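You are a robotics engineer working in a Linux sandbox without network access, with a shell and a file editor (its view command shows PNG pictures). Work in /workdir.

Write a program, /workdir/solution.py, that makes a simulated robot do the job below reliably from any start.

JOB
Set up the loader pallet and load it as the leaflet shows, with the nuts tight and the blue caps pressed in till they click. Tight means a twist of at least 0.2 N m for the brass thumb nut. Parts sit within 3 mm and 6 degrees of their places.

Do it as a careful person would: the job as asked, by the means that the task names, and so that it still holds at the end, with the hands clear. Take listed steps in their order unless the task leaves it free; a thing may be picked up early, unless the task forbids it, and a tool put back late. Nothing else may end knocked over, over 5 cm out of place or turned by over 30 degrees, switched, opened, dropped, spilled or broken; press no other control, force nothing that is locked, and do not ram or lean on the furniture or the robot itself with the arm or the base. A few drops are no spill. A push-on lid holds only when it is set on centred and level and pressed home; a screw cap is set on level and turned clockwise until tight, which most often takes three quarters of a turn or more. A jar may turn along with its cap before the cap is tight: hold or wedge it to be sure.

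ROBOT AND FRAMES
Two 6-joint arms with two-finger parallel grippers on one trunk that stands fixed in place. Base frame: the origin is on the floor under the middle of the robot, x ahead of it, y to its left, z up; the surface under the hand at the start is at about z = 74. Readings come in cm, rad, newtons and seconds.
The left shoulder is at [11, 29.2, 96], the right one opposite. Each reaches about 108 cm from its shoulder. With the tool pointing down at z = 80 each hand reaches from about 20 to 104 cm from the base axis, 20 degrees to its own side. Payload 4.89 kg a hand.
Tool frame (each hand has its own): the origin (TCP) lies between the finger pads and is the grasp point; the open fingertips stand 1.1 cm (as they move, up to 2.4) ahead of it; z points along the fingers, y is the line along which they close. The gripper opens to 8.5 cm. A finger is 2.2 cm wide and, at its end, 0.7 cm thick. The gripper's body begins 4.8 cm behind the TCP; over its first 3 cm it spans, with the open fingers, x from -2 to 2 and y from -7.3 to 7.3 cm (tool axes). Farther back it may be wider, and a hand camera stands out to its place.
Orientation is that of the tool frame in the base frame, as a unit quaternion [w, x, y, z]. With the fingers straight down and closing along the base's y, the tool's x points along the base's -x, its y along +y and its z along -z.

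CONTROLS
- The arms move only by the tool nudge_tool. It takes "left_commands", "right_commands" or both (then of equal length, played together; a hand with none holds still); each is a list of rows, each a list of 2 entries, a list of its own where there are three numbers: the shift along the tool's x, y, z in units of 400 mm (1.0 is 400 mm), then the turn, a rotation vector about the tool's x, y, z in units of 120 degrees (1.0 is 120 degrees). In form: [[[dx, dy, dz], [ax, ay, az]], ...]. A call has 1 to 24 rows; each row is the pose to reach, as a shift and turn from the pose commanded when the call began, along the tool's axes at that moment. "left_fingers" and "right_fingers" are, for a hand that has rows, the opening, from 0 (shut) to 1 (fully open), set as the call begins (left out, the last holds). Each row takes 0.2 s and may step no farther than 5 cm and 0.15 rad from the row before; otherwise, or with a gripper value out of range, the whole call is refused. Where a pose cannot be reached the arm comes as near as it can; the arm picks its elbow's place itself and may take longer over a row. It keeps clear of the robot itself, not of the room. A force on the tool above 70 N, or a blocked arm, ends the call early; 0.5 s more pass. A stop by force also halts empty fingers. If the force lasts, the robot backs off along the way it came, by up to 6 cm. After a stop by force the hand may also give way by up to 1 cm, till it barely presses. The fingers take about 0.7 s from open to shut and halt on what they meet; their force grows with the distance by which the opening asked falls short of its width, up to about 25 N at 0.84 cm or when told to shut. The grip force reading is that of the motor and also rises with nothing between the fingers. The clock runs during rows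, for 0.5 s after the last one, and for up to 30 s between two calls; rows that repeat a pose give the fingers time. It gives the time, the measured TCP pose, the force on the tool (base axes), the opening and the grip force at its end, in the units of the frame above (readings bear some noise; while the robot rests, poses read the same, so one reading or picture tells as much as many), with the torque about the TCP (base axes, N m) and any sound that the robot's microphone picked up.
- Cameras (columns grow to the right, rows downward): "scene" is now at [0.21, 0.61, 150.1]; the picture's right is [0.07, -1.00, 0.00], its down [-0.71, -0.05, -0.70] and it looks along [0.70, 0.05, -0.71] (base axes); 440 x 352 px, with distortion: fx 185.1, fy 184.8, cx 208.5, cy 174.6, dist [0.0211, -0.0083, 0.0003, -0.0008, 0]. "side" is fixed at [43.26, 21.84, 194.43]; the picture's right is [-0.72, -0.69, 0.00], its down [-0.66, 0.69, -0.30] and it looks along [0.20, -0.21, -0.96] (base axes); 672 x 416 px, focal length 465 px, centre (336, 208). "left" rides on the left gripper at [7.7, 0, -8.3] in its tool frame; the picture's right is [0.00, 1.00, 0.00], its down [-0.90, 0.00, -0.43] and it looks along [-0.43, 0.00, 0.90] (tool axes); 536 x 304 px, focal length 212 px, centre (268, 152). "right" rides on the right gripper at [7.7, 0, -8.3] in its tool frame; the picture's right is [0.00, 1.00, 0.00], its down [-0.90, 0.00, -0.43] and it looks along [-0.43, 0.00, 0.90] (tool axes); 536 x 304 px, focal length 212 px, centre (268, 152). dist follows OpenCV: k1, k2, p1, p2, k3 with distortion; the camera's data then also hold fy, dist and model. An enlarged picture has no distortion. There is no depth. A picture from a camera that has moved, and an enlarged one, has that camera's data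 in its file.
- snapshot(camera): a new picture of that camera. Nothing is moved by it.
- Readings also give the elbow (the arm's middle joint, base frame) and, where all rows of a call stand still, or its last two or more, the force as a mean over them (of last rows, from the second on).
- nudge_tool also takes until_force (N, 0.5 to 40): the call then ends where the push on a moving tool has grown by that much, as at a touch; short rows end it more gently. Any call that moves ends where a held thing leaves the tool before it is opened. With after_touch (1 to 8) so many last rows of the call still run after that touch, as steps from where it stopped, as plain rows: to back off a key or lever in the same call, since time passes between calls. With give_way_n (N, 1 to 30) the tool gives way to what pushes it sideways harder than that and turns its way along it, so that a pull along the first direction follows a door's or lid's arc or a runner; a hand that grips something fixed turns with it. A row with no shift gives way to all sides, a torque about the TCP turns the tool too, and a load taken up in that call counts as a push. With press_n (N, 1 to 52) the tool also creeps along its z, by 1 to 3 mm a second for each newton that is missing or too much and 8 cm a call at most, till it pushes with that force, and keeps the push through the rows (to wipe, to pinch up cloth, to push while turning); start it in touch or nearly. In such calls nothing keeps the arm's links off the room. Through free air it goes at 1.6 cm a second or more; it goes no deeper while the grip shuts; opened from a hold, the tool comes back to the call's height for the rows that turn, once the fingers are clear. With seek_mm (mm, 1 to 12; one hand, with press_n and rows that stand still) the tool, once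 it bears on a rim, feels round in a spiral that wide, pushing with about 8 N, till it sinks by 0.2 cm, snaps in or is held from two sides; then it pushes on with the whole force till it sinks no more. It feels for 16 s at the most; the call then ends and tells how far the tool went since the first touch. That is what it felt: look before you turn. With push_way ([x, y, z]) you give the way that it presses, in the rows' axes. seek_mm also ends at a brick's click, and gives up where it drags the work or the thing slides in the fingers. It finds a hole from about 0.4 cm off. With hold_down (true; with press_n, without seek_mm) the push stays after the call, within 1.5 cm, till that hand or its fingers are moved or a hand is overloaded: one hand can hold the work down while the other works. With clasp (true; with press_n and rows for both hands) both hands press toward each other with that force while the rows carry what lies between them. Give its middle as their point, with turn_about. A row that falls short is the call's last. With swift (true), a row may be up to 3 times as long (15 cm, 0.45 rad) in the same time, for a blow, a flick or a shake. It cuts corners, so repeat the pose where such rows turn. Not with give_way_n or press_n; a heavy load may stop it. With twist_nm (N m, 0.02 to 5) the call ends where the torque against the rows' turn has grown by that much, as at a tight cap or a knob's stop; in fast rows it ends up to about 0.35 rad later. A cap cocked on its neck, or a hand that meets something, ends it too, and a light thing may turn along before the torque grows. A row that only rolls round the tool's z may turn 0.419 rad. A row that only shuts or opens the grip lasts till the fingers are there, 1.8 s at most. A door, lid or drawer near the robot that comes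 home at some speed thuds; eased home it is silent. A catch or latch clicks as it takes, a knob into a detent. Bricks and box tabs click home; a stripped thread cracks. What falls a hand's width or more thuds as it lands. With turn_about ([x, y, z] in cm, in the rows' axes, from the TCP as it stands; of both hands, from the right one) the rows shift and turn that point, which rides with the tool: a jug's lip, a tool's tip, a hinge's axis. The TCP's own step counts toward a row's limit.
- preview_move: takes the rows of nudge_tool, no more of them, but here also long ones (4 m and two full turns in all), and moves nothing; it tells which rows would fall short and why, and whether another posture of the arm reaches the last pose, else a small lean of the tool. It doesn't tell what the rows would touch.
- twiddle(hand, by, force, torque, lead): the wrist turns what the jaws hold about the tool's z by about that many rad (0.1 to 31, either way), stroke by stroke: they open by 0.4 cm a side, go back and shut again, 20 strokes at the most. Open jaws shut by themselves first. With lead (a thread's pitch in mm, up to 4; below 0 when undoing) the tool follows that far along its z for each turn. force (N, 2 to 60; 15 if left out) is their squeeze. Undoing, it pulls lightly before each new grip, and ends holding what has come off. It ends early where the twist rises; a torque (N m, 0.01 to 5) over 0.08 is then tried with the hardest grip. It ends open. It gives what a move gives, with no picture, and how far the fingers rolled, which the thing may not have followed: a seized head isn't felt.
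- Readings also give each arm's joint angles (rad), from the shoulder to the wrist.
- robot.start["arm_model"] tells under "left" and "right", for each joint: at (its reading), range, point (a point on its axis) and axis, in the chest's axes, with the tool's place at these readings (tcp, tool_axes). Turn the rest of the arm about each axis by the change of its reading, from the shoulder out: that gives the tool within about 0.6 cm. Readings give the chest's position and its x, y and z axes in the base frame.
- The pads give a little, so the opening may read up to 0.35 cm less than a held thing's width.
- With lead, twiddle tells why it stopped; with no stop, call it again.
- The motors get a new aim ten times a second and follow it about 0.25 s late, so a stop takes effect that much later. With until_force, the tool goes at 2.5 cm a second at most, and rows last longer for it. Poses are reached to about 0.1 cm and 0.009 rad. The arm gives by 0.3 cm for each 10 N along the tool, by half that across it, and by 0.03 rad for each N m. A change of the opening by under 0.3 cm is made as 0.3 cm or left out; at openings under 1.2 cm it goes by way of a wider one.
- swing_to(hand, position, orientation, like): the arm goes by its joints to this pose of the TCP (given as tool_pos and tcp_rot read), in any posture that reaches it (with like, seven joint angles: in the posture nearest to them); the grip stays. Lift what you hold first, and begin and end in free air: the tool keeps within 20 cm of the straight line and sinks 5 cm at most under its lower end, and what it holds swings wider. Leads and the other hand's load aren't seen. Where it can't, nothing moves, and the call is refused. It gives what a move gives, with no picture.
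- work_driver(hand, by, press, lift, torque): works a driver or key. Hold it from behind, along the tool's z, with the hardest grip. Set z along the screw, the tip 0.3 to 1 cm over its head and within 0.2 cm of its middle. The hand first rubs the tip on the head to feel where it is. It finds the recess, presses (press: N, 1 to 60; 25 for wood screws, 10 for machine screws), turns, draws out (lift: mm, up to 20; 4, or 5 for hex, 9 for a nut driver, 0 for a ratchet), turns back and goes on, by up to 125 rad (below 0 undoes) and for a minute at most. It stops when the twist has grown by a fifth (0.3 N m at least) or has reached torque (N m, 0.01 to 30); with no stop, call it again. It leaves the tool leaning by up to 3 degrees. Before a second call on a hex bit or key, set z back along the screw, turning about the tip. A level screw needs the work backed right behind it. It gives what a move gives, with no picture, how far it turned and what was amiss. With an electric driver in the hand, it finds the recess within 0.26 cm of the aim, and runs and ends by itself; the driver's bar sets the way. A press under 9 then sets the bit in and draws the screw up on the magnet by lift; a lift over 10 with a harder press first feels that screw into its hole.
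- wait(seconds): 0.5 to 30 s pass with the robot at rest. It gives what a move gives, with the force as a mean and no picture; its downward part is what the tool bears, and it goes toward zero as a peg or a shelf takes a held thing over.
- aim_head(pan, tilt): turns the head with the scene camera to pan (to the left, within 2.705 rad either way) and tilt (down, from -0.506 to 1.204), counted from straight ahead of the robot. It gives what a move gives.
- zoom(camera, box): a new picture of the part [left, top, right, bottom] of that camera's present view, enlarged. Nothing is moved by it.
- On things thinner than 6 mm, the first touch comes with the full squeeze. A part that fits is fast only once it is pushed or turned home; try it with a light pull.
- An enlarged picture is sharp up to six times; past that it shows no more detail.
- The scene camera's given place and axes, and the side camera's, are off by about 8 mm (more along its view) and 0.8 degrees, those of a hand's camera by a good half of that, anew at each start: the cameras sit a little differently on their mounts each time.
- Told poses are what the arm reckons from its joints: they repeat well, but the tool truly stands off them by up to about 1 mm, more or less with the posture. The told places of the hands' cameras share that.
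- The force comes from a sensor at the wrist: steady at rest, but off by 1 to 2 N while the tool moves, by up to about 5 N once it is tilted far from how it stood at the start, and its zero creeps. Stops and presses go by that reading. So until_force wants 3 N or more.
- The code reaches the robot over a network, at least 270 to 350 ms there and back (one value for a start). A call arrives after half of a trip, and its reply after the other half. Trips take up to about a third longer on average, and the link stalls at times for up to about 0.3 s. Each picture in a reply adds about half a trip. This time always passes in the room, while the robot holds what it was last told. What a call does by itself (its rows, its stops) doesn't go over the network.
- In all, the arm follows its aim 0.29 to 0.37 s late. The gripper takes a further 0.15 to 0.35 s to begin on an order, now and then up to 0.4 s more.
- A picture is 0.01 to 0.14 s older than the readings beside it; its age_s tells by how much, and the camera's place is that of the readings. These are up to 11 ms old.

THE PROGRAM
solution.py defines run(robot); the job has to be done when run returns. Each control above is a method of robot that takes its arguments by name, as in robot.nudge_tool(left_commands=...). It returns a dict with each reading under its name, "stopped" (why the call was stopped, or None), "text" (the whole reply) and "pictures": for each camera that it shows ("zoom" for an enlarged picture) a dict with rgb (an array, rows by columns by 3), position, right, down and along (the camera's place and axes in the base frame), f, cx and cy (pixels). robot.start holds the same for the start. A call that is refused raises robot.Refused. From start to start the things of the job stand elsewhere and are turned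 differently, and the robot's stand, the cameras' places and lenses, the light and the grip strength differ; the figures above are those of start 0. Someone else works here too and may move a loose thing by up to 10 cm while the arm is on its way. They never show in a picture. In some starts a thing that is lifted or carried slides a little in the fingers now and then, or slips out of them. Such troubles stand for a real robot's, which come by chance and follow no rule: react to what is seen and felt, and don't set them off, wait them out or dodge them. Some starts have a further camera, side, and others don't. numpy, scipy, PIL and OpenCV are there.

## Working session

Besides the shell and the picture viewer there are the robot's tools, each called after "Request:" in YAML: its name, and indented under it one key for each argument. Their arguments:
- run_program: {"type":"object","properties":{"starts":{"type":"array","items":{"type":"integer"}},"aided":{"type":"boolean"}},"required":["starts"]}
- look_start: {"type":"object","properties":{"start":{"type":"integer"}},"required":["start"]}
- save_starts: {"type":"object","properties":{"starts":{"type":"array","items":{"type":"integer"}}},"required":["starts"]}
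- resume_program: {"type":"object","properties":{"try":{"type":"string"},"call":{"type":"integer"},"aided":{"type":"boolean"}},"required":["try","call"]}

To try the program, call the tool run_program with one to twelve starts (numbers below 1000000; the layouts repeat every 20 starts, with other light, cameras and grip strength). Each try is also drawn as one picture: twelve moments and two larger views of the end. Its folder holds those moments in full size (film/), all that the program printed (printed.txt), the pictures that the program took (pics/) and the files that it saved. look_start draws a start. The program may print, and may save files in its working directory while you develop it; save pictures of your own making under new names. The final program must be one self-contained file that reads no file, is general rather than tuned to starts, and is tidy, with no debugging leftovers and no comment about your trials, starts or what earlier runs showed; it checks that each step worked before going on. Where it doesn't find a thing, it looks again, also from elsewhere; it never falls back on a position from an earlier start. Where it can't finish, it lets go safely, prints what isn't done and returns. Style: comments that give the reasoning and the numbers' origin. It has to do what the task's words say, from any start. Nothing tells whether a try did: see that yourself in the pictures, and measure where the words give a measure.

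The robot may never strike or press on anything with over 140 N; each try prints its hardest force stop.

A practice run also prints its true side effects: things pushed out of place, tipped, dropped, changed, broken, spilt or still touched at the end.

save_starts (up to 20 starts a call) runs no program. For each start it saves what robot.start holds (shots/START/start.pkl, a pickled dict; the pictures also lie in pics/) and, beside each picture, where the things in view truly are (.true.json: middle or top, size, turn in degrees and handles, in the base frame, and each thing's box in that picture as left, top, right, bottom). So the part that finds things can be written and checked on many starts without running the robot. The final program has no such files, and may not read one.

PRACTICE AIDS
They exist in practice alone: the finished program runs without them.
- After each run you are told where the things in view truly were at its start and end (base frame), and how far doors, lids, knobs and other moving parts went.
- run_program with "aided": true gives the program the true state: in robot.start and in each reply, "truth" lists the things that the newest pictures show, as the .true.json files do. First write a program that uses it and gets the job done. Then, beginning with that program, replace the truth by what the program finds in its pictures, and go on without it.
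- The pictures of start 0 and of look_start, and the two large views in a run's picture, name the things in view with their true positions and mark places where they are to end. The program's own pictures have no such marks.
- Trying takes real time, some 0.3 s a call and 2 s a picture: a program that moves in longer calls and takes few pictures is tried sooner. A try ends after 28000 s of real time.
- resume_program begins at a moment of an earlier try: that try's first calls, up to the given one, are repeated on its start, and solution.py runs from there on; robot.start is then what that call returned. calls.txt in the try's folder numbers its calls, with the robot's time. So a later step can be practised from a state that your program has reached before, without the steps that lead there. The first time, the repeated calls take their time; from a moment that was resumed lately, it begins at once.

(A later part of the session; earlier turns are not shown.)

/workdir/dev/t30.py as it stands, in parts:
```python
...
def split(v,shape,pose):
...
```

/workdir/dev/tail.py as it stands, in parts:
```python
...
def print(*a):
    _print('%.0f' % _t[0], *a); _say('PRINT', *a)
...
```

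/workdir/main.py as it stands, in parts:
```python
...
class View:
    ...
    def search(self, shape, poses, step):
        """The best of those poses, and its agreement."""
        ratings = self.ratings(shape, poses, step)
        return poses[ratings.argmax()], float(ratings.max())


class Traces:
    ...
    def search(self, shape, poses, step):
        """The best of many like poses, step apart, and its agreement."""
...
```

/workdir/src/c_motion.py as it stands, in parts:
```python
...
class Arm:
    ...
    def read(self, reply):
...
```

```bash
cd /workdir; cat src/e_finding.py; cat dev/lib.py dev/tail.py dev/x_pocket.py
```

```text
# ----------------------------------------------------------- finding parts

# The circles (height, radius) by which an upright round part is first noticed.
CIRCLES = {'hub': [(3.4, 3.3), (7.25, 1.6), (7.25, 1.05)],
           'cap': [(1.5, 1.48), (2.9, 0.69)],
           'nut': [(1.5, 1.36), (1.5, 0.46)],
           'spacer': [(1.5, 1.0), (1.5, 0.47)]}
# Bounds on warmth, greenness and brightness, as logarithms against the table's.
# Brass that glares is nearly white, so there the size has to decide.
COLOURS = {'hub': [(-0.2, 0.35), (-0.1, 0.1), (-0.25, 9)],
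           'blank': [(-0.1, 0.4), (-0.1, 0.1), (-9, -0.25)],
           'cap': [(-9, -0.35), (-9, 9), (-9, 9)],
           'nut': [(0.0, 9), (-0.01, 9), (-9, 9)],
           'spacer': [(-0.2, 0.32), (-0.08, 0.08), (-0.5, 9)],
           'marker': [(0.55, 9), (0.1, 9), (-9, 9)],
           'plate': [(-0.2, 0.5), (-0.1, 0.1), (-0.3, 9)]}
# The least agreement of a part's edges; chance matches stay some 0.1 below.
SURE = {'hub': 0.5, 'blank': 0.5, 'cap': 0.45, 'nut': 0.65, 'spacer': 0.58, 'marker': 0.45, 'plate': 0.68}
IDENTIFIED = 0.42    # the same in a close look, where a right fit gives 0.5 to 0.85
LEVEL = [0.5, 0.5, FIXED, FIXED, FIXED, 0.15]    # spreads of a part that stands upright
FREE = [0.7, 0.7, 0.7, 0.12, 0.12, 0.12]         # and of one that may lie anyhow


def settle(views, kind, pose, reach=0.4):
    """Fits a part that stands on the table or the pallet.  The plates may lie askew."""
    return refine(views, SHAPES[kind], pose, FREE if kind == 'plate' else LEVEL, reach)


def crossing(eyes, points):
    """Where the lines from the eyes through the points meet; near those points if they hardly cross."""
    rays = unit(points - eyes)
    weights = 1.005 * np.eye(3) - rays[:, :, None] * rays[:, None]
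    return np.linalg.solve(weights.sum(0), np.einsum('vij,vj->i', weights, points))


def identify(views, kind, point, reach, ignored):
    """How a part lies whose middle is within reach of the point, and how well the views agree with that."""
    shape, eyes, guesses = SHAPES[kind], np.array([view.eye for view in views]), []
    step = 0.11 * shape.size
    traces = [Traces(view, point, 0.8 * step, ignored) for view in views]
    for attitude, yaws in attitudes(kind):
        turns = []
        for turn in spin(yaws) @ attitude:
            # The height is not known yet, so each view places the part by itself.
            tried = shifts(frame(point) @ turn, reach, step)
            poses, scores = zip(*(each.search(shape, tried, step) for each in traces))
            turns.append((sum(scores), frame(crossing(eyes, spot(np.array(poses), shape.middle))) @ turn))
        guesses.append(max(turns, key=lambda guess: guess[0]))
    guesses.sort(key=lambda guess: -guess[0])
    fits = [refine(views, shape, pose, FREE, 2.5 * step) for _, pose in guesses[:13]]
    overall, weakest = np.array([[view.evidence(shape, pose) for view in views] for pose in fits]).T
    best = overall.mean(0).argmax()
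    return fits[best], min(overall[:, best].mean(), weakest[:, best].max())


def bedded(kind, pose, level):
    """The pose, set square and on the level where it is about so."""
    shape, excess = SHAPES[kind], wrap(4 * tilt_of(pose)) / 4    # over a whole number of right angles
    if abs(excess) < 0.13:
        pose = varied(pose, np.r_[0, 0, 0, excess * unit(np.cross(pose[:3, 2], UP))], shape.middle)
    gap = apply(pose, shape.skin)[:, 2].min() - level
    return raised(pose, -gap) if abs(gap) < 0.45 else pose


class Survey:
    """One hand-camera view, laid out on the table, and what it tells about the bench."""

    STEEPEST = 0.85   # beyond this slant the parts hide one another too much

    def __init__(self, view, bench):
        self.view, self.bench = view, bench
        blocking = [apply(view.tool, corners_of([box])) for box in view.fingers]
        blocking += [thing.points for thing in bench.furniture]
        self.usable = ~view.mask(blocking, view.focal / 50)
        if view.arm.held:
            self.usable &= ~view.arm.load.mask(view, 0.4)
        self.pixel = (view.eye[2] - TABLE_Z) / view.focal
        cells = bench.ground.at(TABLE_Z)
        self.cells = view.within(self.usable, cells) & (view.slant(cells) < self.STEEPEST)
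        bare = cells[self.cells & ~bench.over_pallet(cells, 2) & view.within(self.uncovered(), cells)]
        # Each picture has its own exposure and cast, so colours count against the table's.
        self.table = np.median(sample(view.image, view.project(bare)), 0) if len(bare) > 60 else None

    def uncovered(self, without=(), margin=0.0, kinds=SHAPES):
        """The usable part of the picture that no known thing takes up."""
        things = [thing for thing in self.bench.things if thing not in without and thing.kind in kinds]
        fittings = [apply(self.bench.pallet.pose @ solid.pose, solid.skin()) for solid in PALLET_FITTINGS]
        return self.usable & ~np.any([self.view.mask(fittings, 0)] + [t.mask(self.view, margin) for t in things], 0)

    def ground(self, step):
        seen = self.bench.ground.points[self.cells]
        return Ground(seen.min(0) - 2, seen.max(0) + 2, step)

    def contrast(self, colours):
        """Warmth, greenness and brightness against the table's."""
        brightness = np.log((colours.mean(-1, keepdims=True) + 6) / (self.table.mean() + 6))
        return np.concatenate([tints(colours) - tints(self.table), brightness], -1)

    def has_colour(self, kind, colours):
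        low, high = np.transpose(COLOURS[kind])
        return np.all((colours > low) & (colours < high), -1)

    def looks_like(self, kind, pose):
        shape = SHAPES[kind]
        points = apply(pose, shape.skin[shape.skin[:, 2] > 0.45 * np.percentile(shape.skin[:, 2], 80)])
        colours = sample(self.view.image, self.view.project(points[self.view.within(self.usable, points)]))
        return len(colours) > 5 and self.has_colour(kind, np.median(self.contrast(colours), 0))

    def plates(self):
        ground, z = self.ground(0.3), TABLE_Z + REST_HIGH
        field = ground.field(self.view, z + PLATE_THICK, 0.4, self.usable)
        scores, yaws = ground.match_turning(field, PLATE_BODY.rim, PLATE_BODY.rim_directions, np.arange(0, np.pi, 0.06))
        for cell in ground.peaks(scores, 0.33, 5)[:3]:
            flat = frame((*ground.points[cell], z), yaws[cell] * UP)
            tilts = [flat @ frame(turn=(0, tilt, 0)) for tilt in (0, -0.13, 0.13)]
            fits = [settle([self.view], 'plate', pose, 1.3) for pose in tilts]
            yield 'plate', max(fits, key=lambda pose: self.view.score(SHAPES['plate'], pose))

    def round_parts(self):
        ground = self.ground(float(np.clip(self.pixel, 0.08, 0.15)))
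        level = self.bench.level(ground.points)
        fields = {z: ground.field(self.view, level + z, 0.1, self.usable) for z in (1.5, 2.9, 3.4, 7.25)}
        for kind, circles in CIRCLES.items():
            each = np.array([ground.match(fields[z], ring_of(r, 48), ring_of(1, 48)) for z, r in circles])
            for cell in ground.peaks(each.mean(0) * (each.min(0) > 0.25), 0.55, 1.0)[:12]:
                pose = frame((*ground.points[cell], level[cell]))
                yield 'blank' if kind == 'hub' and self.looks_like('blank', pose) else kind, pose

    def markers(self):
        """The marker shows no full circle, so it is sought round each yellow patch."""
        ground, shape = self.ground(0.3), SHAPES['marker']
        yellow = self.has_colour('marker', self.contrast(ground.picture(self.view, TABLE_Z + 3)[0]))
        yellow &= self.view.within(self.uncovered(margin=0.2, kinds=['nut']), ground.at(TABLE_Z + 3))
        labels, count = ndimage.label(yellow)
        for points in (ground.points[labels == n + 1] for n in range(count)):
            if 3 < len(points) * ground.step ** 2 < 45:
                middle = points.mean(0)
                pose = frame((*middle, self.bench.level(middle)))
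                tries = [self.view.search(shape, shifts(pose @ spin(yaw), 1.2, 0.2), 0.25) for yaw in np.arange(0, np.pi, 0.2)]
                yield 'marker', max(tries, key=lambda found: found[1])[0]

    def strays(self, kind):
        """Points where an unknown patch of a part's colour and size lies, each with how much of the part it makes."""
        if self.table is None or kind == 'plate':
            return []
        shape, ground = SHAPES[kind], self.ground(0.12)
        points = ground.at(0) + (self.bench.level(ground.points) + 0.8 * shape.radius)[..., None] * UP
        colours = self.contrast(ground.picture(self.view, points[..., 2])[0])
        warmth, green, brightness = np.moveaxis(colours, -1, 0)
        table = (np.abs(warmth) < 0.13) & (brightness > -0.6) & (brightness < 0.17)
        pallet = self.bench.over_pallet(points, 1.5) & (np.abs(warmth) < 0.09) & (brightness < 0)
        wood = (warmth > 0.35) & (green < 0.12)
        # On the plates and the pallet's lettering only a coloured part shows.
        lettering = self.view.mask([apply(self.bench.pallet.pose, at_height(strip, 0)) for strip in LETTERING], 1)
        bright = ~self.view.within(self.uncovered(margin=0.2, kinds=['plate']) & ~lettering, points)
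        bright &= (kind in ('spacer', 'hub')) | ((green < 0.1) & (warmth > -0.35))
        unknown = self.view.within(self.uncovered(margin=0.2, kinds=COUNTS.keys() - {'plate'}), points)
        unknown &= ~(table | pallet | wood | bright)
        # Opening by 0.6 cm takes off the known things' fringes.
        labels, count = ndimage.label(ndimage.binary_opening(unknown, np.ones((5, 5))))
        border = ndimage.binary_dilation(~self.view.within(self.usable, points), iterations=2)
        found = []
        for patch in (labels == n + 1 for n in range(count)):
            extent = 2 * length(points[patch] - points[patch].mean(0)).max()
            share = patch.sum() * ground.step ** 2 / (2 * shape.size) ** 2
            if share > 0.1 and extent < 3.5 * shape.size and self.has_colour(kind, np.median(colours[patch], 0)):
                # A patch that is cut off may be the rim of something larger.
                found.append((points[patch].mean(0), share * (0.4 if border[patch].any() else 1)))
        return found

    def quality(self, thing, share):
        return self.view.detail(thing.middle) * np.cos(self.view.slant(thing.middle)) ** 2 * share ** 2

    def in_plain_sight(self, thing, without=()):
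        """Whether most of the thing lies in the picture, with nothing known in front of it."""
        taller = thing.points[:, 2].max() - 0.3
        lower = [other for other in self.bench.things if other.points[:, 2].max() < taller]
        clear = self.view.within(self.uncovered([thing, *without, *lower]), thing.points)
        return clear.mean() > 0.7 and self.view.slant(thing.middle) < self.STEEPEST

    def enter(self, kind, pose):
        """Checks a candidate and enters it on the bench; gives the thing that it is, or None."""
        view, things = self.view, self.bench.things
        thing = Thing(kind, pose)
        rivals = [other for other in things if other.collides(thing)]
        used_up = sum(other.placed and other.kind == kind for other in things) == COUNTS[kind]
        if used_up or any(other.placed for other in rivals) or not self.looks_like(kind, pose):
            return None
        if kind != 'plate' and not self.in_plain_sight(thing, [other for other in rivals if other.shape.radius < 1.5 * thing.shape.radius]):
            return None
        thing.pose = settle([view], kind, pose)
        score, share = view.score(thing.shape, thing.pose)
        thing.quality = self.quality(thing, share)
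        if score < SURE[kind] or share < 0.6:
            return None
        for other in rivals:
            better = score > view.score(other.shape, other.pose)[0] + 0.1
            if other.kind == kind:
                moved = better and cKDTree(other.points).query(thing.points)[0].max() > 0.8
                # Only a close look tells how a fallen part lies; this one may not undo that.
                if (moved or thing.quality > other.quality) and (kind == 'plate' or self.bench.stands_plainly(other)):
                    other.pose, other.quality = thing.pose, thing.quality
                return other
            if not better:
                return None
        things[:] = [other for other in things if other not in rivals] + [thing]
        return thing

    def update(self):
        """Brings the bench up to date."""
        if self.table is None:
            return
        seen = [self.enter(*found) for finder in (self.plates, self.round_parts, self.markers) for found in finder()]
        for thing in self.bench.loose():
            if thing not in seen and self.in_plain_sight(thing):
                pose = settle([self.view], thing.kind, thing.pose)
                score = self.view.score(thing.shape, pose)[0]
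                if is_fallen(thing):    # its bright faces may mirror the dark pallet
                    present = score > 0.25
                else:
                    present = score > 0.7 * SURE[thing.kind] and self.looks_like(thing.kind, pose)
                if not present:
                    self.bench.things.remove(thing)
        self.map_surface()

    def map_surface(self):
        ground, z = self.bench.ground, TABLE_Z + REST_HIGH / 2
        warmth, green, brightness = np.moveaxis(self.contrast(ground.picture(self.view, z)[0]), -1, 0)
        # Shadows are soft and keep the table's tint; a part's edge is a step.
        step = ndimage.morphological_gradient(brightness, 3)
        bare = (np.abs(warmth) < 0.13) & (np.abs(brightness) < 0.6) & (step < 0.2)
        wood = (warmth > 0.35) & (ndimage.maximum_filter(green, 3) < 0.12)    # the fringe of a yellow part is brown
        cells = ndimage.binary_erosion(self.view.within(self.uncovered(margin=0.2), ground.at(z)), np.ones((3, 3)))
        cells &= (self.view.slant(ground.at(z)) < 0.65) & ~self.bench.over_pallet(ground.points, 0.8)
        self.bench.surface[cells] = np.select([bare, wood], [BARE, WOOD], OTHER)[cells]
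import pickle,glob,time,json,os,sys
exec(open('/workdir/main.py').read())
from PIL import Image
np.set_printoptions(suppress=True,precision=2,linewidth=220)
class FakeRobot:
    def __init__(s,n): s.start=pickle.load(open(f'/workdir/shots/{n%20}/start.pkl','rb'))
def load(f,arms):
    d=pickle.load(open(f,'rb')); d['rgb']=cv2.imdecode(d['png'],1); arm=None
    if 'arm' in d:
        arm=arms[d['arm']=='right']; arm.pose=d['pose']; arm.opening=d['opening']
    v=View(d,arm); v.d=d; v.tag=os.path.basename(f)[1:-4]; return v
def overlay(v,items,scale=1,rot=True):
    im=cv2.resize(v.image.clip(0,255).astype(np.uint8),None,fx=scale,fy=scale,interpolation=cv2.INTER_CUBIC)
    for k,(kind,pose,*col) in enumerate(items):
        rel=v.relative(pose); p,d,_=v.edges(SHAPES[kind],rel)
        for x,y in (v.pixels(apply(rel,p))*scale).astype(int): im[y,x]=col[0] if col else (0,255,0)
    return np.ascontiguousarray(im[::-1,::-1] if rot and v.arm else im)
def mont(ims,cols,out='/tmp/a.png',labels=None):
    H=max(i.shape[0] for i in ims); W=max(i.shape[1] for i in ims); m=np.zeros((H*((len(ims)-1)//cols+1),W*cols,3),np.uint8)
    for k,i in enumerate(ims):
        y,x=k//cols*H,k%cols*W; m[y:y+i.shape[0],x:x+i.shape[1]]=i
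        if labels: cv2.putText(m,str(labels[k]),(x+3,y+12),0,0.42,(255,0,255))
    Image.fromarray(m).save(out)
def truth(s): return json.load(open(f'/workdir/shots/{s%20}/pics/000_scene.true.json'))['things']
KIND={'cast blank':'blank','finished hub':'hub','pocket plate':'plate','brass thumb nut':'nut','yellow lot marker':'marker','plate spacer':'spacer'}
def dataset(d):
    s=int(d.split('start')[1].strip('/')); r=FakeRobot(s); A=[Arm(r,'left'),Arm(r,'right')]
    vs=[load(f,A) for f in sorted(glob.glob(f'/workdir/runs/{d}/v*.pkl'))]
    c=pickle.load(open(f'/workdir/runs/{d}/cal.pk','rb'))
    for a,(m,P) in zip(A,c): a.mount=m; a.pallet=P
    return s,A,vs
SETS='012_start0 013_start1 013_start2 013_start5 013_start6 013_start7 013_start8 013_start9 013_start11 013_start12 013_start13 012_start15 013_start16 013_start19'.split()
def mapimg(B,T=(),scale=1.6):
    im=np.array([(40,40,40),(150,160,170),(200,140,60),(200,60,60)],np.uint8)[B.surface]
    im=cv2.resize(im,None,fx=scale,fy=scale,interpolation=cv2.INTER_NEAREST)
    C=dict(plate=(255,255,255),spacer=(0,255,255),nut=(255,255,0),cap=(0,0,255),hub=(0,255,0),blank=(255,0,255),marker=(255,128,0))
    for t in [B.pallet]+B.furniture+B.things:
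        for x,y in ((t.points[:,:2]-B.ground.low)/B.ground.step*scale).astype(int):
            if 0<=y<im.shape[0] and 0<=x<im.shape[1]: im[y,x]=C.get(t.kind,(0,0,0))
    return np.ascontiguousarray(im.transpose(1,0,2)[::-1,::-1])
def bench_of(d):
    s=int(d.split('start')[1].strip('/')); r=FakeRobot(s); A=[Arm(r,'left'),Arm(r,'right')]
    c=pickle.load(open(f'/workdir/runs/{d}/cal.pk','rb'))
    B=Bench(c[0][1],[Thing(k,p,True) for k,p in pickle.load(open(f'/workdir/runs/{d}/furn.pk','rb'))])
    M,B.surface=pickle.load(open(f'/workdir/runs/{d}/map.pk','rb')); B.things=[Thing(k,p,False,q) for k,p,q in M]
    return s,A,B
def job_of(d,n=None):
    s=int(d.split('start')[1]); r=FakeRobot(s); J=Job(r)
    fs=sorted(glob.glob(f'/workdir/runs/{d}/state*.pk')); f=fs[0] if n is None else [x for x in fs if int(x[-6:-3])<=n][-1]
    st=pickle.load(open(f,'rb'))
    B=J.bench=Bench(st['pallet'],[Thing(k,p,True) for k,p in st['furniture']]); B.surface=st['surface']
    B.things=[Thing(*t) for t in st['things']]
    for a,m in zip(J.arms,st['mounts']): a.mount=m; a.aim=a.pose=J.parking(a)
    J.sites,J.planner=lay_out(B.pallet.pose),Planner(B,J.arms)
    for t in B.things:
        if t.placed:
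            si=min((x for x in J.sites if x.kind==t.kind),key=lambda x:length(x.pose[:3,3]-t.pose[:3,3])); si.thing=t
    return J
def att(p): return '%s tilt %.0f dir %.0f' % (p[:3, 3].round(2), np.degrees(tilt_of(p)), np.degrees(np.arctan2(p[1, 2], p[0, 2])))


# ======== development hooks ========
import pickle as _pk, sys as _sys, time as _time, traceback as _tb
_n = [0]; _t = [0]
np.set_printoptions(suppress=True, precision=2, linewidth=200)
_log = open('moves.txt', 'w')
def _say(*a):
    _log.write('   # ' + ' '.join(str(x) for x in a) + '\n'); _log.flush()
def _d6(a, b, pivot=(0, 0, 0)):
    return np.r_[spot(b, pivot) - spot(a, pivot), np.degrees(turn_of(b @ invert(a)))].round(2)
def _att(p): return '%s tilt %.0f dir %.0f' % (p[:3, 3].round(2), np.degrees(tilt_of(p)), np.degrees(np.arctan2(p[1, 2], p[0, 2])))
def _wrap(cls, name, after=None, before=None):
    old = getattr(cls, name) if cls else globals()[name]
    def _w(*a, **k):
        memo = before(*a, **k) if before else None
        r = old(*a, **k)
        if after: after(memo, r, *a, **k)
        return r
    if cls: setattr(cls, name, _w)
    else: globals()[name] = _w
def _callers(skip=1):
    f = _sys._getframe(skip + 1); names = []
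    while f and f.f_code.co_name != 'run':
        if f.f_code.co_name[0] not in '_<': names.append(f.f_code.co_name)
        f = f.f_back
    return names
def _vi(m, r, self, picture, arm=None):
    self.tag = '%03d_%s' % (_n[0], [n for n in _callers() if n != 'view'][0]); _n[0] += 1
    d = dict(picture); d['png'] = cv2.imencode('.png', d.pop('rgb'))[1]
    if arm: d.update(arm=arm.name, pose=arm.pose, opening=arm.opening, mount=arm.mount, held=arm.held and arm.held.kind, hold=arm.hold)
    _pk.dump(d, open('v%s.pkl' % self.tag, 'wb'))
_wrap(View, '__init__', _vi)
_oread = Arm.read
def _read(self, r):
    _oread(self, r); self._r = r; _t[0] = r['t']; return r
Arm.read = _read
_os = Arm.send
def _send(self, poses, opening=None, **o):
    try: return _os(self, poses, opening, **o)
    finally:
        r = self._r; o.pop('push_way', 0)
        _log.write('%.1f %s %s rows %d op %s %s -> %s err %s roll %.2f lean %.0f F %s Mz %.2f w %.2f %s %s\n' % (r['t'], self.name[0], '<'.join(_callers(0)[:3]), len(poses), opening and round(opening, 2), o or '', np.round(self.pose[:3, 3], 2).tolist(), np.round(self.pose[:3, 3] - poses[-1][:3, 3], 2).tolist(), self.posture(self.pose)[1], np.degrees(lean_of(self.pose)), self.force.tolist(), self.twist, self.opening, (r.get('stopped') or '')[:110], ' | '.join(l[:200] for l in r['text'].split('\n') if not l.startswith(('left', 'right', 't:', 'chest', 'head ', 'stopped')))[:300]))
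        _log.flush()
Arm.send = _send
_wrap(Job, 'see_hold', lambda old, r, self, arm, view: _say('HOLD', view.tag, arm.held.kind, _d6(old, arm.hold, invert(old)[:3, 3]), np.round([view.score(arm.held.shape, view.tool @ h)[0] for h in (old, arm.hold)], 2)), lambda self, arm, view: arm.hold)
_wrap(Job, 'see_site', lambda m, r, self, view, site: _say('SITE', view.tag, site.mark.kind.replace(' ', '_'), _d6(site.pose, r), 'fallback' if r is site.pose else ''))
_wrap(Job, 'see_placed', lambda m, r, self, view, site: _say('PLACED', view.tag, site.kind, *(('NONE', np.round(self.unhidden(view, site).score(SHAPES[site.kind], settle([view], site.kind, site.pose)), 2)) if r is None else (_d6(site.pose, r), np.round(self.unhidden(view, site).score(SHAPES[site.kind], r), 2)))))
_wrap(Job, 'pick', None, lambda self, take: _say('PICK', take.target.kind, take.arm.name, 'cost %.2f' % take.cost, _att(take.target.pose), 'lean %.0f width %.1f' % (np.degrees(lean_of(take.tool)), take.width), ''.join(sorted(t.kind[0] for t in self.bench.loose()))))
_wrap(Job, 'insert', lambda m, r, self, arm, site, pose: _say('INSERT', site.kind, 'gap %.2f' % (arm.load.pose[2, 3] - pose[2, 3] - {'nut': NUT_PERCH, 'cap': 0.11}.get(site.kind, 0)), r, 'xy', (arm.load.pose - pose)[:2, 3]))
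_wrap(Job, 'tighten', lambda m, r, *a: _say('TIGHT', r))
_wrap(Planner, 'resting_place', lambda m, r, self, arm, sites: _say('REST', arm.held.kind, bool(r) and (_att(r.pose), 'lean %.0f cost %.2f' % (np.degrees(lean_of(r.tool)), r.cost)), 'cpu %.0f' % (_time.process_time() - m)), lambda *a: _time.process_time())
_wrap(None, 'identify', lambda m, r, views, kind, point, *a: _say('IDENT', views[0].tag, kind, 'at', point, '->', _att(r[0]), 'score %.2f' % r[1], 'cpu %.0f' % (_time.process_time() - m)), lambda *a: _time.process_time())
_wrap(Survey, 'strays', lambda m, r, self, kind: r and _say('STRAY', self.view.tag, kind, *['%s %.2f' % (p[:2].round(1), s) for p, s in r[:6]]))
_print = print
def print(*a):
    _print('%.0f' % _t[0], *a); _say('PRINT', *a)
def _state(self, what):
    st = dict(pallet=self.bench.pallet.pose, furniture=[(t.kind, t.pose) for t in self.bench.furniture], surface=self.bench.surface,
              things=[(t.kind, t.pose, t.placed, t.quality) for t in self.bench.things], mounts=[a.mount for a in self.arms])
    _pk.dump(st, open('state%03d.pk' % _n[0], 'wb'))
    _say('STEP', what, 'view', _n[0], 'cpu %.0f' % _time.process_time())
_wrap(Job, 'step', None, lambda self, sites: _state(self, sites[0].kind))
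_orun = run
def run(robot):
    try: _orun(robot)
    except Exception: _print(_tb.format_exc()[-900:])
_wrap(Job, 'unscrew', lambda m, r, self, arm, nut, o: _say('UNSCREW', nut.pose[:3, 3]))
_wrap(Job, 'reopen', lambda m, r, self, things: _say('REOPEN', [s.kind for s in self.sites if not s.thing]))


# ---- test only: let parts go over the pallet, and see whether the job still gets done
import os as _os2
_ohover = Job.hover
_slips = {'rng': None, 'done': {}}
def _hover(self, stance):
    arm = stance.arm
    if _slips['rng'] is None: _slips['rng'] = np.random.default_rng(int(abs(sum(self.robot.start['left_tool_pos'])) * 100) + SEED)
    rng = _slips['rng']
    if 'plan' not in _slips: _slips['plan'] = {'hub': 1, 'blank': 1, str(rng.choice(['nut', 'cap'])): 1}; _say('PLAN', _slips['plan'], _os2.getcwd())
    kind = arm.held and arm.held.kind
    left = sum(s.kind == kind and not s.thing for s in self.sites)
    if kind and isinstance(stance.target, Site) and _slips['plan'].get(kind) and rng.random() < 1 / left:
        _slips['plan'][kind] -= 1
        if kind in LARGE: x, y = rng.uniform(-13, 13), rng.uniform(-6, 6)
        else: x, y = rng.choice(POCKETS_X) + rng.uniform(-1.2, 1.2), (-ROW_Y if kind == 'cap' or rng.random() < 0.5 else ROW_Y) + rng.uniform(-1.2, 1.2)
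        goal = frame(self.bench.at(x, y, 3) - stance.pose[:3, 3]) @ stance.tool
        goal = self.aloft(arm, goal, arm.opening)
        self.travel(arm, goal)
        _say('DROP', kind, _att(arm.load.pose), 'at %.1f %.1f' % (x, y))
        arm.grip(arm.opening + 1); arm.grip(0)
    return _ohover(self, stance)
Job.hover = _hover
SEED = 0
```

```bash
cd /workdir; grep -n 'UNSCREW\|REOPEN\|unscrew\|holds_fast' runs/020_start12/moves.txt | cut -c1-260 | sed -n 1,80p
```

```text
172:467.7 r follow<glide<holds_fast rows 1 op None  -> [73.34, -22.82, 80.71] err [0.0, 0.0, 0.0] roll -2.50 lean 0 F [-1.0, 0.6, 0.5] Mz 0.01 w 2.67  
173:468.9 r follow<glide<holds_fast rows 1 op None  -> [73.34, -22.82, 80.71] err [0.0, 0.0, -0.22] roll -2.50 lean 0 F [0.0, 0.7, -4.7] Mz 0.01 w 2.67  
174:470.0 r follow<glide<holds_fast rows 1 op None  -> [73.34, -22.82, 80.71] err [0.0, 0.0, 0.0] roll -2.50 lean 0 F [-1.0, 0.4, -3.3] Mz 0.02 w 2.67  
237:612.3 l follow<glide<holds_fast rows 1 op None  -> [73.49, 4.84, 80.66] err [0.0, 0.0, 0.0] roll -2.62 lean 1 F [0.6, -0.1, -0.6] Mz 0.01 w 2.67  
238:613.4 l follow<glide<holds_fast rows 1 op None  -> [73.49, 4.84, 80.67] err [0.0, 0.0, -0.21] roll -2.62 lean 1 F [1.2, -1.0, -5.5] Mz -0.01 w 2.67  
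239:614.5 l follow<glide<holds_fast rows 1 op None  -> [73.49, 4.84, 80.67] err [0.0, 0.0, 0.01] roll -2.62 lean 1 F [-0.2, -0.5, -4.0] Mz 0.00 w 2.67  
308:761.6 l follow<glide<holds_fast rows 1 op None  -> [64.62, 4.77, 80.53] err [0.0, 0.0, 0.0] roll -2.57 lean 1 F [0.4, -0.5, -0.2] Mz -0.02 w 2.67  
309:762.8 l follow<glide<holds_fast rows 1 op None  -> [64.62, 4.77, 80.53] err [0.0, 0.0, -0.22] roll -2.56 lean 1 F [0.8, -0.9, -5.1] Mz 0.00 w 2.67  
310:764.0 l follow<glide<holds_fast rows 1 op None  -> [64.62, 4.77, 80.53] err [0.0, 0.0, 0.0] roll -2.56 lean 1 F [-0.6, -0.4, -3.6] Mz 0.00 w 2.67  
377:   # REOPEN ['plate', 'nut', 'nut', 'nut', 'hub', 'hub', 'hub', 'cap', 'cap', 'cap', 'blank', 'blank', 'blank', 'marker']
384:939.9 r grip<unscrew<pick rows 2 op 3.7  -> [73.44, -22.69, 79.91] err [-0.03, 0.04, -0.0] roll 0.70 lean 0 F [0.1, 0.5, 0.1] Mz 0.02 w 3.72  
386:943.9 r screw<wind_back<unscrew rows 9 op None  -> [73.49, -22.78, 79.96] err [0.02, -0.03, 0.05] roll -2.75 lean 0 F [-0.8, -0.3, 0.3] Mz 0.02 w 3.72  
387:945.6 r grip<unscrew<pick rows 2 op 0  -> [73.47, -22.75, 79.96] err [-0.0, 0.0, 0.05] roll -2.75 lean 0 F [-0.4, 0.4, 0.5] Mz -0.03 w 2.67  
388:949.2 r screw<unscrew<pick rows 13 op None  -> [73.44, -22.83, 80.06] err [-0.01, -0.08, 0.05] roll 2.35 lean 0 F [-0.2, -2.6, -0.1] Mz -0.02 w 2.64  
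389:950.4 r follow<glide<holds_fast rows 1 op None  -> [73.43, -22.83, 80.05] err [-0.01, 0.0, -0.01] roll 2.35 lean 0 F [-0.5, -0.2, 0.3] Mz 0.03 w 2.64  
390:951.5 r follow<glide<holds_fast rows 1 op None  -> [73.43, -22.83, 80.05] err [-0.01, 0.0, -0.23] roll 2.35 lean 0 F [-0.2, 1.2, -5.1] Mz 0.02 w 2.64  
391:952.7 r follow<glide<holds_fast rows 1 op None  -> [73.43, -22.83, 80.05] err [-0.01, 0.0, -0.01] roll 2.35 lean 0 F [-1.0, 0.4, -4.0] Mz 0.00 w 2.64  
392:954.6 r grip<unscrew<pick rows 2 op 3.7  -> [73.48, -22.82, 80.14] err [0.04, 0.01, 0.08] roll 2.36 lean 0 F [-0.2, 0.8, 0.7] Mz 0.00 w 3.69  
394:959.3 r screw<wind_back<unscrew rows 13 op None  -> [73.47, -22.76, 80.11] err [-0.01, -0.02, 0.07] roll -2.75 lean 0 F [-0.4, 0.4, 0.7] Mz 0.00 w 3.69  
395:961.0 r grip<unscrew<pick rows 2 op 0  -> [73.46, -22.74, 80.1] err [-0.02, -0.0, 0.06] roll -2.74 lean 0 F [-0.4, 1.6, 0.7] Mz 0.00 w 2.67  
396:964.6 r screw<unscrew<pick rows 13 op None  -> [73.42, -22.82, 80.21] err [-0.05, -0.07, 0.07] roll 2.35 lean 0 F [0.0, -0.5, 0.6] Mz 0.01 w 2.67  
397:965.8 r follow<glide<holds_fast rows 1 op None  -> [73.42, -22.82, 80.21] err [0.0, 0.0, 0.0] roll 2.35 lean 0 F [0.2, 0.1, -1.7] Mz 0.04 w 2.67  
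398:967.0 r follow<glide<holds_fast rows 1 op None  -> [73.42, -22.82, 80.21] err [0.0, 0.0, -0.22] roll 2.35 lean 0 F [0.9, 0.1, -7.6] Mz 0.03 w 2.67  
399:968.1 r follow<glide<holds_fast rows 1 op None  -> [73.42, -22.82, 80.21] err [0.0, 0.0, 0.0] roll 2.35 lean 0 F [-1.4, -0.3, -3.4] Mz 0.04 w 2.67  
400:969.7 r grip<unscrew<pick rows 2 op 3.7  -> [73.44, -22.83, 80.31] err [0.02, -0.01, 0.1] roll 2.36 lean 0 F [-0.2, 0.2, -0.2] Mz 0.01 w 3.69  
402:974.5 r screw<wind_back<unscrew rows 13 op None  -> [73.49, -22.76, 80.19] err [0.03, -0.03, 0.06] roll -2.75 lean 0 F [0.5, 0.3, 0.8] Mz 0.02 w 3.69  
403:976.3 r grip<unscrew<pick rows 2 op 0  -> [73.48, -22.74, 80.2] err [0.02, -0.01, 0.07] roll -2.75 lean 0 F [0.3, 0.5, 0.9] Mz 0.02 w 2.67  
404:979.9 r screw<unscrew<pick rows 13 op None  -> [73.47, -22.82, 80.31] err [0.01, -0.09, 0.07] roll 2.35 lean 0 F [-0.2, -2.2, 0.6] Mz -0.02 w 2.67  
405:981.0 r follow<glide<holds_fast rows 1 op None  -> [73.47, -22.82, 80.31] err [0.0, 0.0, 0.0] roll 2.35 lean 0 F [0.4, 0.4, -2.5] Mz 0.04 w 2.67  
406:982.2 r follow<glide<holds_fast rows 1 op None  -> [73.47, -22.82, 80.31] err [0.0, 0.0, -0.22] roll 2.35 lean 0 F [1.0, 0.9, -8.1] Mz 0.02 w 2.67  
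407:983.4 r follow<glide<holds_fast rows 1 op None  -> [73.47, -22.82, 80.31] err [0.0, 0.0, 0.0] roll 2.35 lean 0 F [-0.3, 0.7, -6.1] Mz 0.02 w 2.67  
408:985.7 r grip<unscrew<pick rows 2 op 3.7  -> [73.48, -22.82, 80.31] err [0.01, 0.0, 0.0] roll 2.35 lean 0 F [0.7, 0.5, -0.1] Mz 0.01 w 3.69  
410:990.4 r screw<wind_back<unscrew rows 13 op None  -> [73.47, -22.74, 80.34] err [-0.01, -0.0, 0.11] roll -2.75 lean 0 F [-0.4, 0.5, 1.0] Mz 0.01 w 3.69  
411:992.4 r grip<unscrew<pick rows 2 op 0  -> [73.47, -22.74, 80.34] err [-0.01, -0.0, 0.11] roll -2.75 lean 0 F [-0.2, 0.4, 1.1] Mz 0.02 w 2.67  
412:996.0 r screw<unscrew<pick rows 13 op None  -> [73.47, -22.83, 80.44] err [0.0, -0.08, 0.1] roll 2.35 lean 0 F [0.8, -2.3, 0.5] Mz -0.02 w 2.67  
413:997.2 r follow<glide<holds_fast rows 1 op None  -> [73.46, -22.83, 80.44] err [-0.01, 0.0, 0.0] roll 2.35 lean 0 F [0.7, 0.0, -1.5] Mz 0.04 w 2.67  
414:998.3 r follow<glide<holds_fast rows 1 op None  -> [73.46, -22.83, 80.44] err [-0.01, 0.0, -0.22] roll 2.35 lean 0 F [0.8, 0.8, -7.1] Mz 0.02 w 2.67  
415:999.5 r follow<glide<holds_fast rows 1 op None  -> [73.46, -22.83, 80.44] err [-0.01, 0.0, 0.0] roll 2.35 lean 0 F [-0.6, 0.3, -3.2] Mz 0.03 w 2.67  
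416:1001.4 r grip<unscrew<pick rows 2 op 3.7  -> [73.45, -22.8, 80.54] err [-0.02, 0.03, 0.1] roll 2.36 lean 0 F [0.3, 0.3, 0.7] Mz 0.01 w 3.69  
418:1006.1 r screw<wind_back<unscrew rows 13 op None  -> [73.49, -22.77, 80.49] err [0.03, -0.03, 0.15] roll -2.75 lean 0 F [0.2, 0.0, 0.3] Mz 0.01 w 3.69  
419:1008.1 r grip<unscrew<pick rows 2 op 0  -> [73.47, -22.73, 80.49] err [0.01, 0.01, 0.15] roll -2.74 lean 0 F [-0.5, 2.1, 0.9] Mz -0.01 w 2.67  
420:1011.6 r screw<unscrew<pick rows 13 op None  -> [73.46, -22.81, 80.59] err [-0.0, -0.08, 0.15] roll 2.35 lean 0 F [-0.2, -2.0, 0.6] Mz -0.02 w 2.67  
421:1012.8 r follow<glide<holds_fast rows 1 op None  -> [73.46, -22.82, 80.59] err [0.0, -0.01, 0.0] roll 2.35 lean 0 F [-0.1, 0.0, -2.5] Mz 0.03 w 2.67  
422:1014.0 r follow<glide<holds_fast rows 1 op None  -> [73.46, -22.82, 80.59] err [0.0, -0.01, -0.22] roll 2.35 lean 0 F [0.1, 0.8, -7.7] Mz 0.01 w 2.67  
423:1015.1 r follow<glide<holds_fast rows 1 op None  -> [73.46, -22.81, 80.59] err [0.0, 0.0, 0.0] roll 2.35 lean 0 F [-1.1, 0.7, -6.5] Mz 0.01 w 2.67  
424:1017.3 r grip<unscrew<pick rows 2 op 3.7  -> [73.47, -22.82, 80.6] err [0.01, -0.01, 0.01] roll 2.35 lean 0 F [-0.6, 0.6, 0.6] Mz 0.01 w 3.69  
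426:1022.1 r screw<wind_back<unscrew rows 13 op None  -> [73.47, -22.74, 80.59] err [0.01, -0.01, 0.14] roll -2.75 lean 0 F [-0.2, 0.4, 0.8] Mz 0.00 w 3.69  
427:1024.0 r grip<unscrew<pick rows 2 op 0  -> [73.46, -22.72, 80.61] err [-0.0, 0.01, 0.16] roll -2.75 lean 0 F [-0.3, 1.3, 1.2] Mz 0.03 w 2.67  
428:1027.5 r screw<unscrew<pick rows 13 op None  -> [73.45, -22.83, 80.71] err [-0.01, -0.1, 0.16] roll 2.35 lean 0 F [-0.9, -2.3, 0.5] Mz 0.00 w 2.67  
429:1028.7 r follow<glide<holds_fast rows 1 op None  -> [73.44, -22.83, 80.71] err [-0.01, 0.0, 0.0] roll 2.35 lean 0 F [-0.2, -0.5, -1.9] Mz 0.01 w 2.67  
430:1029.9 r follow<glide<holds_fast rows 1 op None  -> [73.44, -22.83, 80.71] err [-0.01, 0.0, -0.22] roll 2.35 lean 0 F [0.0, 0.4, -7.7] Mz 0.02 w 2.67  
431:1031.1 r follow<glide<holds_fast rows 1 op None  -> [73.44, -22.83, 80.71] err [-0.01, 0.0, 0.0] roll 2.35 lean 0 F [-1.2, 0.2, -5.7] Mz 0.02 w 2.67  
432:1033.4 r grip<unscrew<pick rows 2 op 3.7  -> [73.45, -22.83, 80.71] err [0.0, 0.0, 0.0] roll 2.35 lean 0 F [-0.7, 0.0, 0.6] Mz 0.00 w 3.69  
434:1038.2 r screw<wind_back<unscrew rows 13 op None  -> [73.44, -22.77, 80.73] err [-0.02, -0.04, 0.17] roll -2.75 lean 0 F [-0.2, 0.3, 0.7] Mz 0.00 w 3.69  
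435:1040.2 r grip<unscrew<pick rows 2 op 0  -> [73.43, -22.73, 80.74] err [-0.03, 0.0, 0.18] roll -2.75 lean 0 F [-1.0, 2.1, 0.3] Mz -0.02 w 2.67  
436:1043.7 r screw<unscrew<pick rows 13 op None  -> [73.43, -22.8, 80.84] err [-0.03, -0.07, 0.18] roll 2.35 lean 0 F [0.3, 0.0, 0.1] Mz -0.03 w 2.67  
437:1044.9 r follow<glide<holds_fast rows 1 op None  -> [73.43, -22.8, 80.84] err [0.0, 0.0, 0.0] roll 2.35 lean 0 F [0.8, 0.3, -2.1] Mz 0.00 w 2.67  
438:1046.2 r follow<glide<holds_fast rows 1 op None  -> [73.43, -22.8, 80.85] err [0.0, 0.0, -0.21] roll 2.35 lean 0 F [0.8, 0.2, -8.0] Mz -0.03 w 2.67  
439:1047.4 r follow<glide<holds_fast rows 1 op None  -> [73.43, -22.8, 80.85] err [0.0, 0.0, 0.01] roll 2.36 lean 0 F [-0.4, 0.7, -6.1] Mz -0.02 w 2.67  
440:1050.2 r grip<unscrew<pick rows 2 op 3.7  -> [73.44, -22.8, 80.85] err [0.01, 0.0, 0.01] roll 2.36 lean 0 F [0.4, 0.4, 0.5] Mz 0.00 w 3.69  
442:1055.0 r screw<wind_back<unscrew rows 13 op None  -> [73.43, -22.73, 80.77] err [-0.05, 0.01, 0.1] roll -2.75 lean 0 F [0.2, 0.6, 0.7] Mz 0.01 w 3.69  
443:1056.8 r grip<unscrew<pick rows 2 op 0  -> [73.44, -22.74, 80.78] err [-0.04, 0.0, 0.11] roll -2.74 lean 0 F [0.3, 0.2, 1.0] Mz 0.03 w 2.67  
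444:1060.3 r screw<unscrew<pick rows 13 op None  -> [73.41, -22.81, 80.86] err [-0.05, -0.06, 0.09] roll 2.35 lean 0 F [-0.6, 0.4, 0.3] Mz 0.00 w 2.67  
445:1061.5 r follow<glide<holds_fast rows 1 op None  -> [73.42, -22.78, 80.93] err [0.01, 0.03, 0.07] roll 2.35 lean 0 F [-0.3, 0.3, -0.1] Mz -0.01 w 2.67  
446:1062.7 r follow<glide<holds_fast rows 1 op None  -> [73.42, -22.8, 81.14] err [0.01, 0.01, 0.06] roll 2.35 lean 0 F [-0.1, -0.3, -1.2] Mz 0.00 w 2.67  
447:1063.8 r follow<glide<holds_fast rows 1 op None  -> [73.42, -22.79, 80.98] err [0.01, 0.02, 0.12] roll 2.35 lean 0 F [-0.4, -0.3, -0.4] Mz 0.01 w 2.67  
448:   # UNSCREW [ 73.47 -22.73  77.89]
464:1101.1 l grip<unscrew<pick rows 2 op 3.7  -> [73.38, 4.81, 79.85] err [-0.08, -0.06, -0.06] roll 0.59 lean 0 F [-0.7, -1.2, 0.2] Mz 0.01 w 3.69  
466:1105.1 l screw<wind_back<unscrew rows 9 op None  -> [73.43, 4.87, 79.84] err [-0.07, -0.01, -0.05] roll -2.75 lean 0 F [-0.5, -1.1, 0.1] Mz 0.02 w 3.69  
467:1106.9 l grip<unscrew<pick rows 2 op 0  -> [73.46, 4.81, 79.86] err [-0.04, -0.07, -0.03] roll -2.75 lean 0 F [-0.8, -3.4, 1.2] Mz 0.01 w 2.73  
468:1110.5 l screw<unscrew<pick rows 13 op None  -> [73.42, 4.81, 79.93] err [-0.07, -0.03, -0.06] roll 2.35 lean 0 F [-0.7, -0.8, 0.5] Mz 0.02 w 2.67  
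469:1111.7 l follow<glide<holds_fast rows 1 op None  -> [73.42, 4.81, 79.93] err [0.0, 0.0, 0.0] roll 2.35 lean 0 F [-1.0, -0.9, 0.3] Mz 0.03 w 2.67  
470:1112.8 l follow<glide<holds_fast rows 1 op None  -> [73.42, 4.81, 79.93] err [0.0, 0.0, -0.22] roll 2.35 lean 0 F [-0.4, -0.8, -2.2] Mz 0.03 w 2.67  
471:1114.0 l follow<glide<holds_fast rows 1 op None  -> [73.42, 4.81, 79.93] err [0.0, 0.0, 0.0] roll 2.35 lean 0 F [-0.6, -0.7, 0.1] Mz 0.02 w 2.67  
472:   # UNSCREW [73.46  4.87 77.18]
```

```bash
cd /workdir; sed -n 262,280p src/f_planning.py; cat runs/020_start1/printed.txt | tail -20; cat runs/020_start2/printed.txt | tail -20;  cat runs/020_start11/printed.txt | tail -40
```

```text
        outline = along_loop(cv2.approxPolyDP(hull, 0.2, True)[:, 0], 1.5)[0]
        cells = ground.cells(apply(poses, at_height(outline, 0)))
        gaps = room[cells].min(1)
        merits = np.minimum(gaps, 5) - 0.04 * length(poses[:, :2, 3] - near[:2]) - 2 * heights[cells].std(1)
        order = np.argsort(-merits)[gaps[np.argsort(-merits)] > 1.0]
        # The best ones lie close together, so the rest are thinned out to get round the table.
        for index in np.r_[order[:300], order[300::11][:700]]:
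            yield Thing(kind, raised(poses[index] @ attitude, heights[cells[0][index], cells[1][index]].max()))

    def resting_place(self, arm, sites):
        """How to set the held part down, if possible so that it can go on from there: to its site, or upright."""
        thing = arm.held
        put = self.first([site for site in sites if site.kind == thing.kind])
        # A part that sits too deep in the fingers can't touch the table, and has to fall the last bit.
        ways = (raised(pose, fall) for fall in (0, 0.6, 1.2, 1.8)
                for pose in releases(thing.kind, arm.hold, arm.opening, arm.load.pose, -fall))
        for attitude in ways:
            holds = band_holds(Thing(thing.kind, attitude)) if tilt_of(attitude) > 0.6 else []
            fallback = Stance()
180 a spacer was missed by the fingers
413 a nut has left the fingers
1764 a hub has left the fingers
2000 a blank has left the fingers
2126 giving up: no blank can be brought to its site
2142 not done: a blank is not in place; a marker is not in place
391 a nut has left the fingers
1484 a hub has left the fingers
1614 giving up: no hub can be brought to its site
1629 not done: a hub is not in place; a cap is not in place; a cap is not in place; a cap is not in place; a blank is not in place; a blank is not in place; a blank is not in place; a marker is not in place
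190 a spacer has left the fingers
229 a spacer has left the fingers
475 a spacer has left the fingers
674 a plate has left the fingers
880 a nut has left the fingers
1428 a hub has left the fingers
1566 a hub has left the fingers
1636 the right arm was stopped: stopped in row 9 (right hand): the held thing left the tool; the commanded pose is now the measured one
1639 a hub has left the fingers
2420 a cap has left the fingers
2871 a cap was missed by the fingers
2951 a plate has left the fingers
3418 a blank has left the fingers
3581 a blank has left the fingers
3611 a blank has left the fingers
3650 a blank did not go in
3657 a blank did not go in
3697 a blank did not go in
3705 a blank did not go in
3748 a blank did not go in
3756 a blank did not go in
3799 a blank did not go in
3930 a blank did not go in
3936 a blank did not go in
3980 a blank did not go in
4009 a blank did not go in
4009 giving up: too much has gone wrong
4033 not done: a blank is not in place; a blank is not in place; a marker is not in place
```

```bash
cd /workdir; cat > dev/t38.py <<'E'
import re,glob,numpy as np
out=[]
for f in sorted(glob.glob('/workdir/runs/0[12]*/moves.txt')):
    L=[l for l in open(f) if 'holds_fast' in l and not l.startswith(' ')]
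    allL=open(f).read().split('\n')
    i=0
    while i<len(allL)-2:
        if all('holds_fast' in allL[i+k] for k in range(3)):
            v=[]
            for k in range(3):
                m=re.search(r'-> \[(.*?)\] err \[(.*?)\].*F \[(.*?)\]',allL[i+k]); v.append([eval(m.group(j))[2] for j in (1,2,3)])
            out.append((f.split('/')[3],allL[i].split()[0],allL[i].split()[1],round(v[1][0]-v[0][0],2),round(v[1][2]-v[0][2],1),round(v[1][2],1),'unscrew' if 'unscrew' in allL[i-1] else 'start' if 'screw' in allL[i-1] else 'cap'))
            i+=3
        else: i+=1
import collections
print(len(out))
for o in sorted(out,key=lambda o:-o[4])[:40]: print(o)
print(np.percentile([o[4] for o in out],[5,25,50,75,95]))
print([o for o in out if o[3]>0.05 and o[4]<-2.5])
E
python3 dev/t38.py
```

```text
155
('020_start1', '1175.4', 'l', 0.25, 0.1, -0.1, 'unscrew')
('020_start1', '1016.1', 'r', 0.21, -0.1, -1.0, 'unscrew')
('020_start11', '2598.1', 'r', 0.17, -0.2, -0.7, 'unscrew')
('020_start9', '986.5', 'l', 0.22, -0.5, -0.7, 'unscrew')
('020_start11', '2759.4', 'l', 0.22, -0.6, -1.9, 'unscrew')
('020_start2', '1014.3', 'l', 0.29, -1.0, -0.4, 'unscrew')
('020_start12', '1061.5', 'r', 0.21, -1.1, -1.2, 'unscrew')
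('020_start12', '1111.7', 'l', 0.0, -2.5, -2.2, 'unscrew')
('018_start15', '413.7', 'l', 0.0, -3.2, -6.4, 'start')
('018_start15', '1139.9', 'r', 0.0, -3.8, 2.4, 'start')
('018_start20', '703.2', 'r', 0.0, -3.9, -5.0, 'start')
('018_start8', '623.9', 'l', 0.0, -3.9, -4.2, 'start')
('020_start2', '595.8', 'l', 0.0, -4.0, -3.1, 'start')
('018_start15', '892.6', 'r', 0.0, -4.1, -4.4, 'start')
('020_start1', '1080.7', 'l', 0.0, -4.2, -4.0, 'unscrew')
('019_start6', '737.1', 'l', 0.0, -4.3, -3.8, 'start')
('019_start9', '607.9', 'l', 0.0, -4.4, -4.3, 'start')
('018_start8', '755.7', 'l', 0.0, -4.5, -4.7, 'start')
('020_start1', '1364.2', 'r', 0.01, -4.5, -4.2, 'start')
('020_start16', '886.4', 'l', 0.0, -4.5, -4.9, 'start')
('017_start9', '1866.5', 'r', 0.0, -4.6, 37.0, 'cap')
('018_start13', '721.5', 'l', 0.0, -4.6, -4.8, 'start')
('017_start8', '720.9', 'r', 0.0, -4.7, -5.1, 'start')
('018_start13', '583.2', 'l', 0.0, -4.7, -4.3, 'start')
('018_start15', '567.8', 'l', 0.0, -4.7, -5.2, 'start')
('018_start20', '544.6', 'l', 0.0, -4.7, -4.8, 'start')
('018_start20', '936.2', 'r', 0.0, -4.7, -4.3, 'start')
('018_start21', '509.5', 'l', 0.01, -4.7, -5.1, 'start')
('019_start5', '395.1', 'l', 0.0, -4.7, -5.4, 'start')
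('020_start2', '919.2', 'l', 0.0, -4.8, -7.4, 'unscrew')
('017_start8', '564.5', 'l', 0.0, -4.9, -4.4, 'start')
('019_start5', '832.5', 'r', 0.0, -4.9, -4.5, 'start')
('019_start6', '560.0', 'l', 0.0, -4.9, -4.3, 'start')
('019_start6', '1884.4', 'r', 0.0, -4.9, -5.1, 'start')
('020_start1', '463.9', 'l', 0.0, -4.9, -5.2, 'start')
('020_start11', '746.9', 'l', 0.0, -4.9, -5.0, 'start')
('020_start12', '612.3', 'l', 0.01, -4.9, -5.5, 'start')
('020_start12', '761.6', 'l', 0.0, -4.9, -5.1, 'start')
('020_start2', '1346.3', 'l', 0.01, -4.9, -4.6, 'start')
('020_start9', '582.5', 'l', 0.0, -4.9, -4.5, 'start')
[-7.86 -5.8  -5.3  -4.9  -2.99]
[]
```

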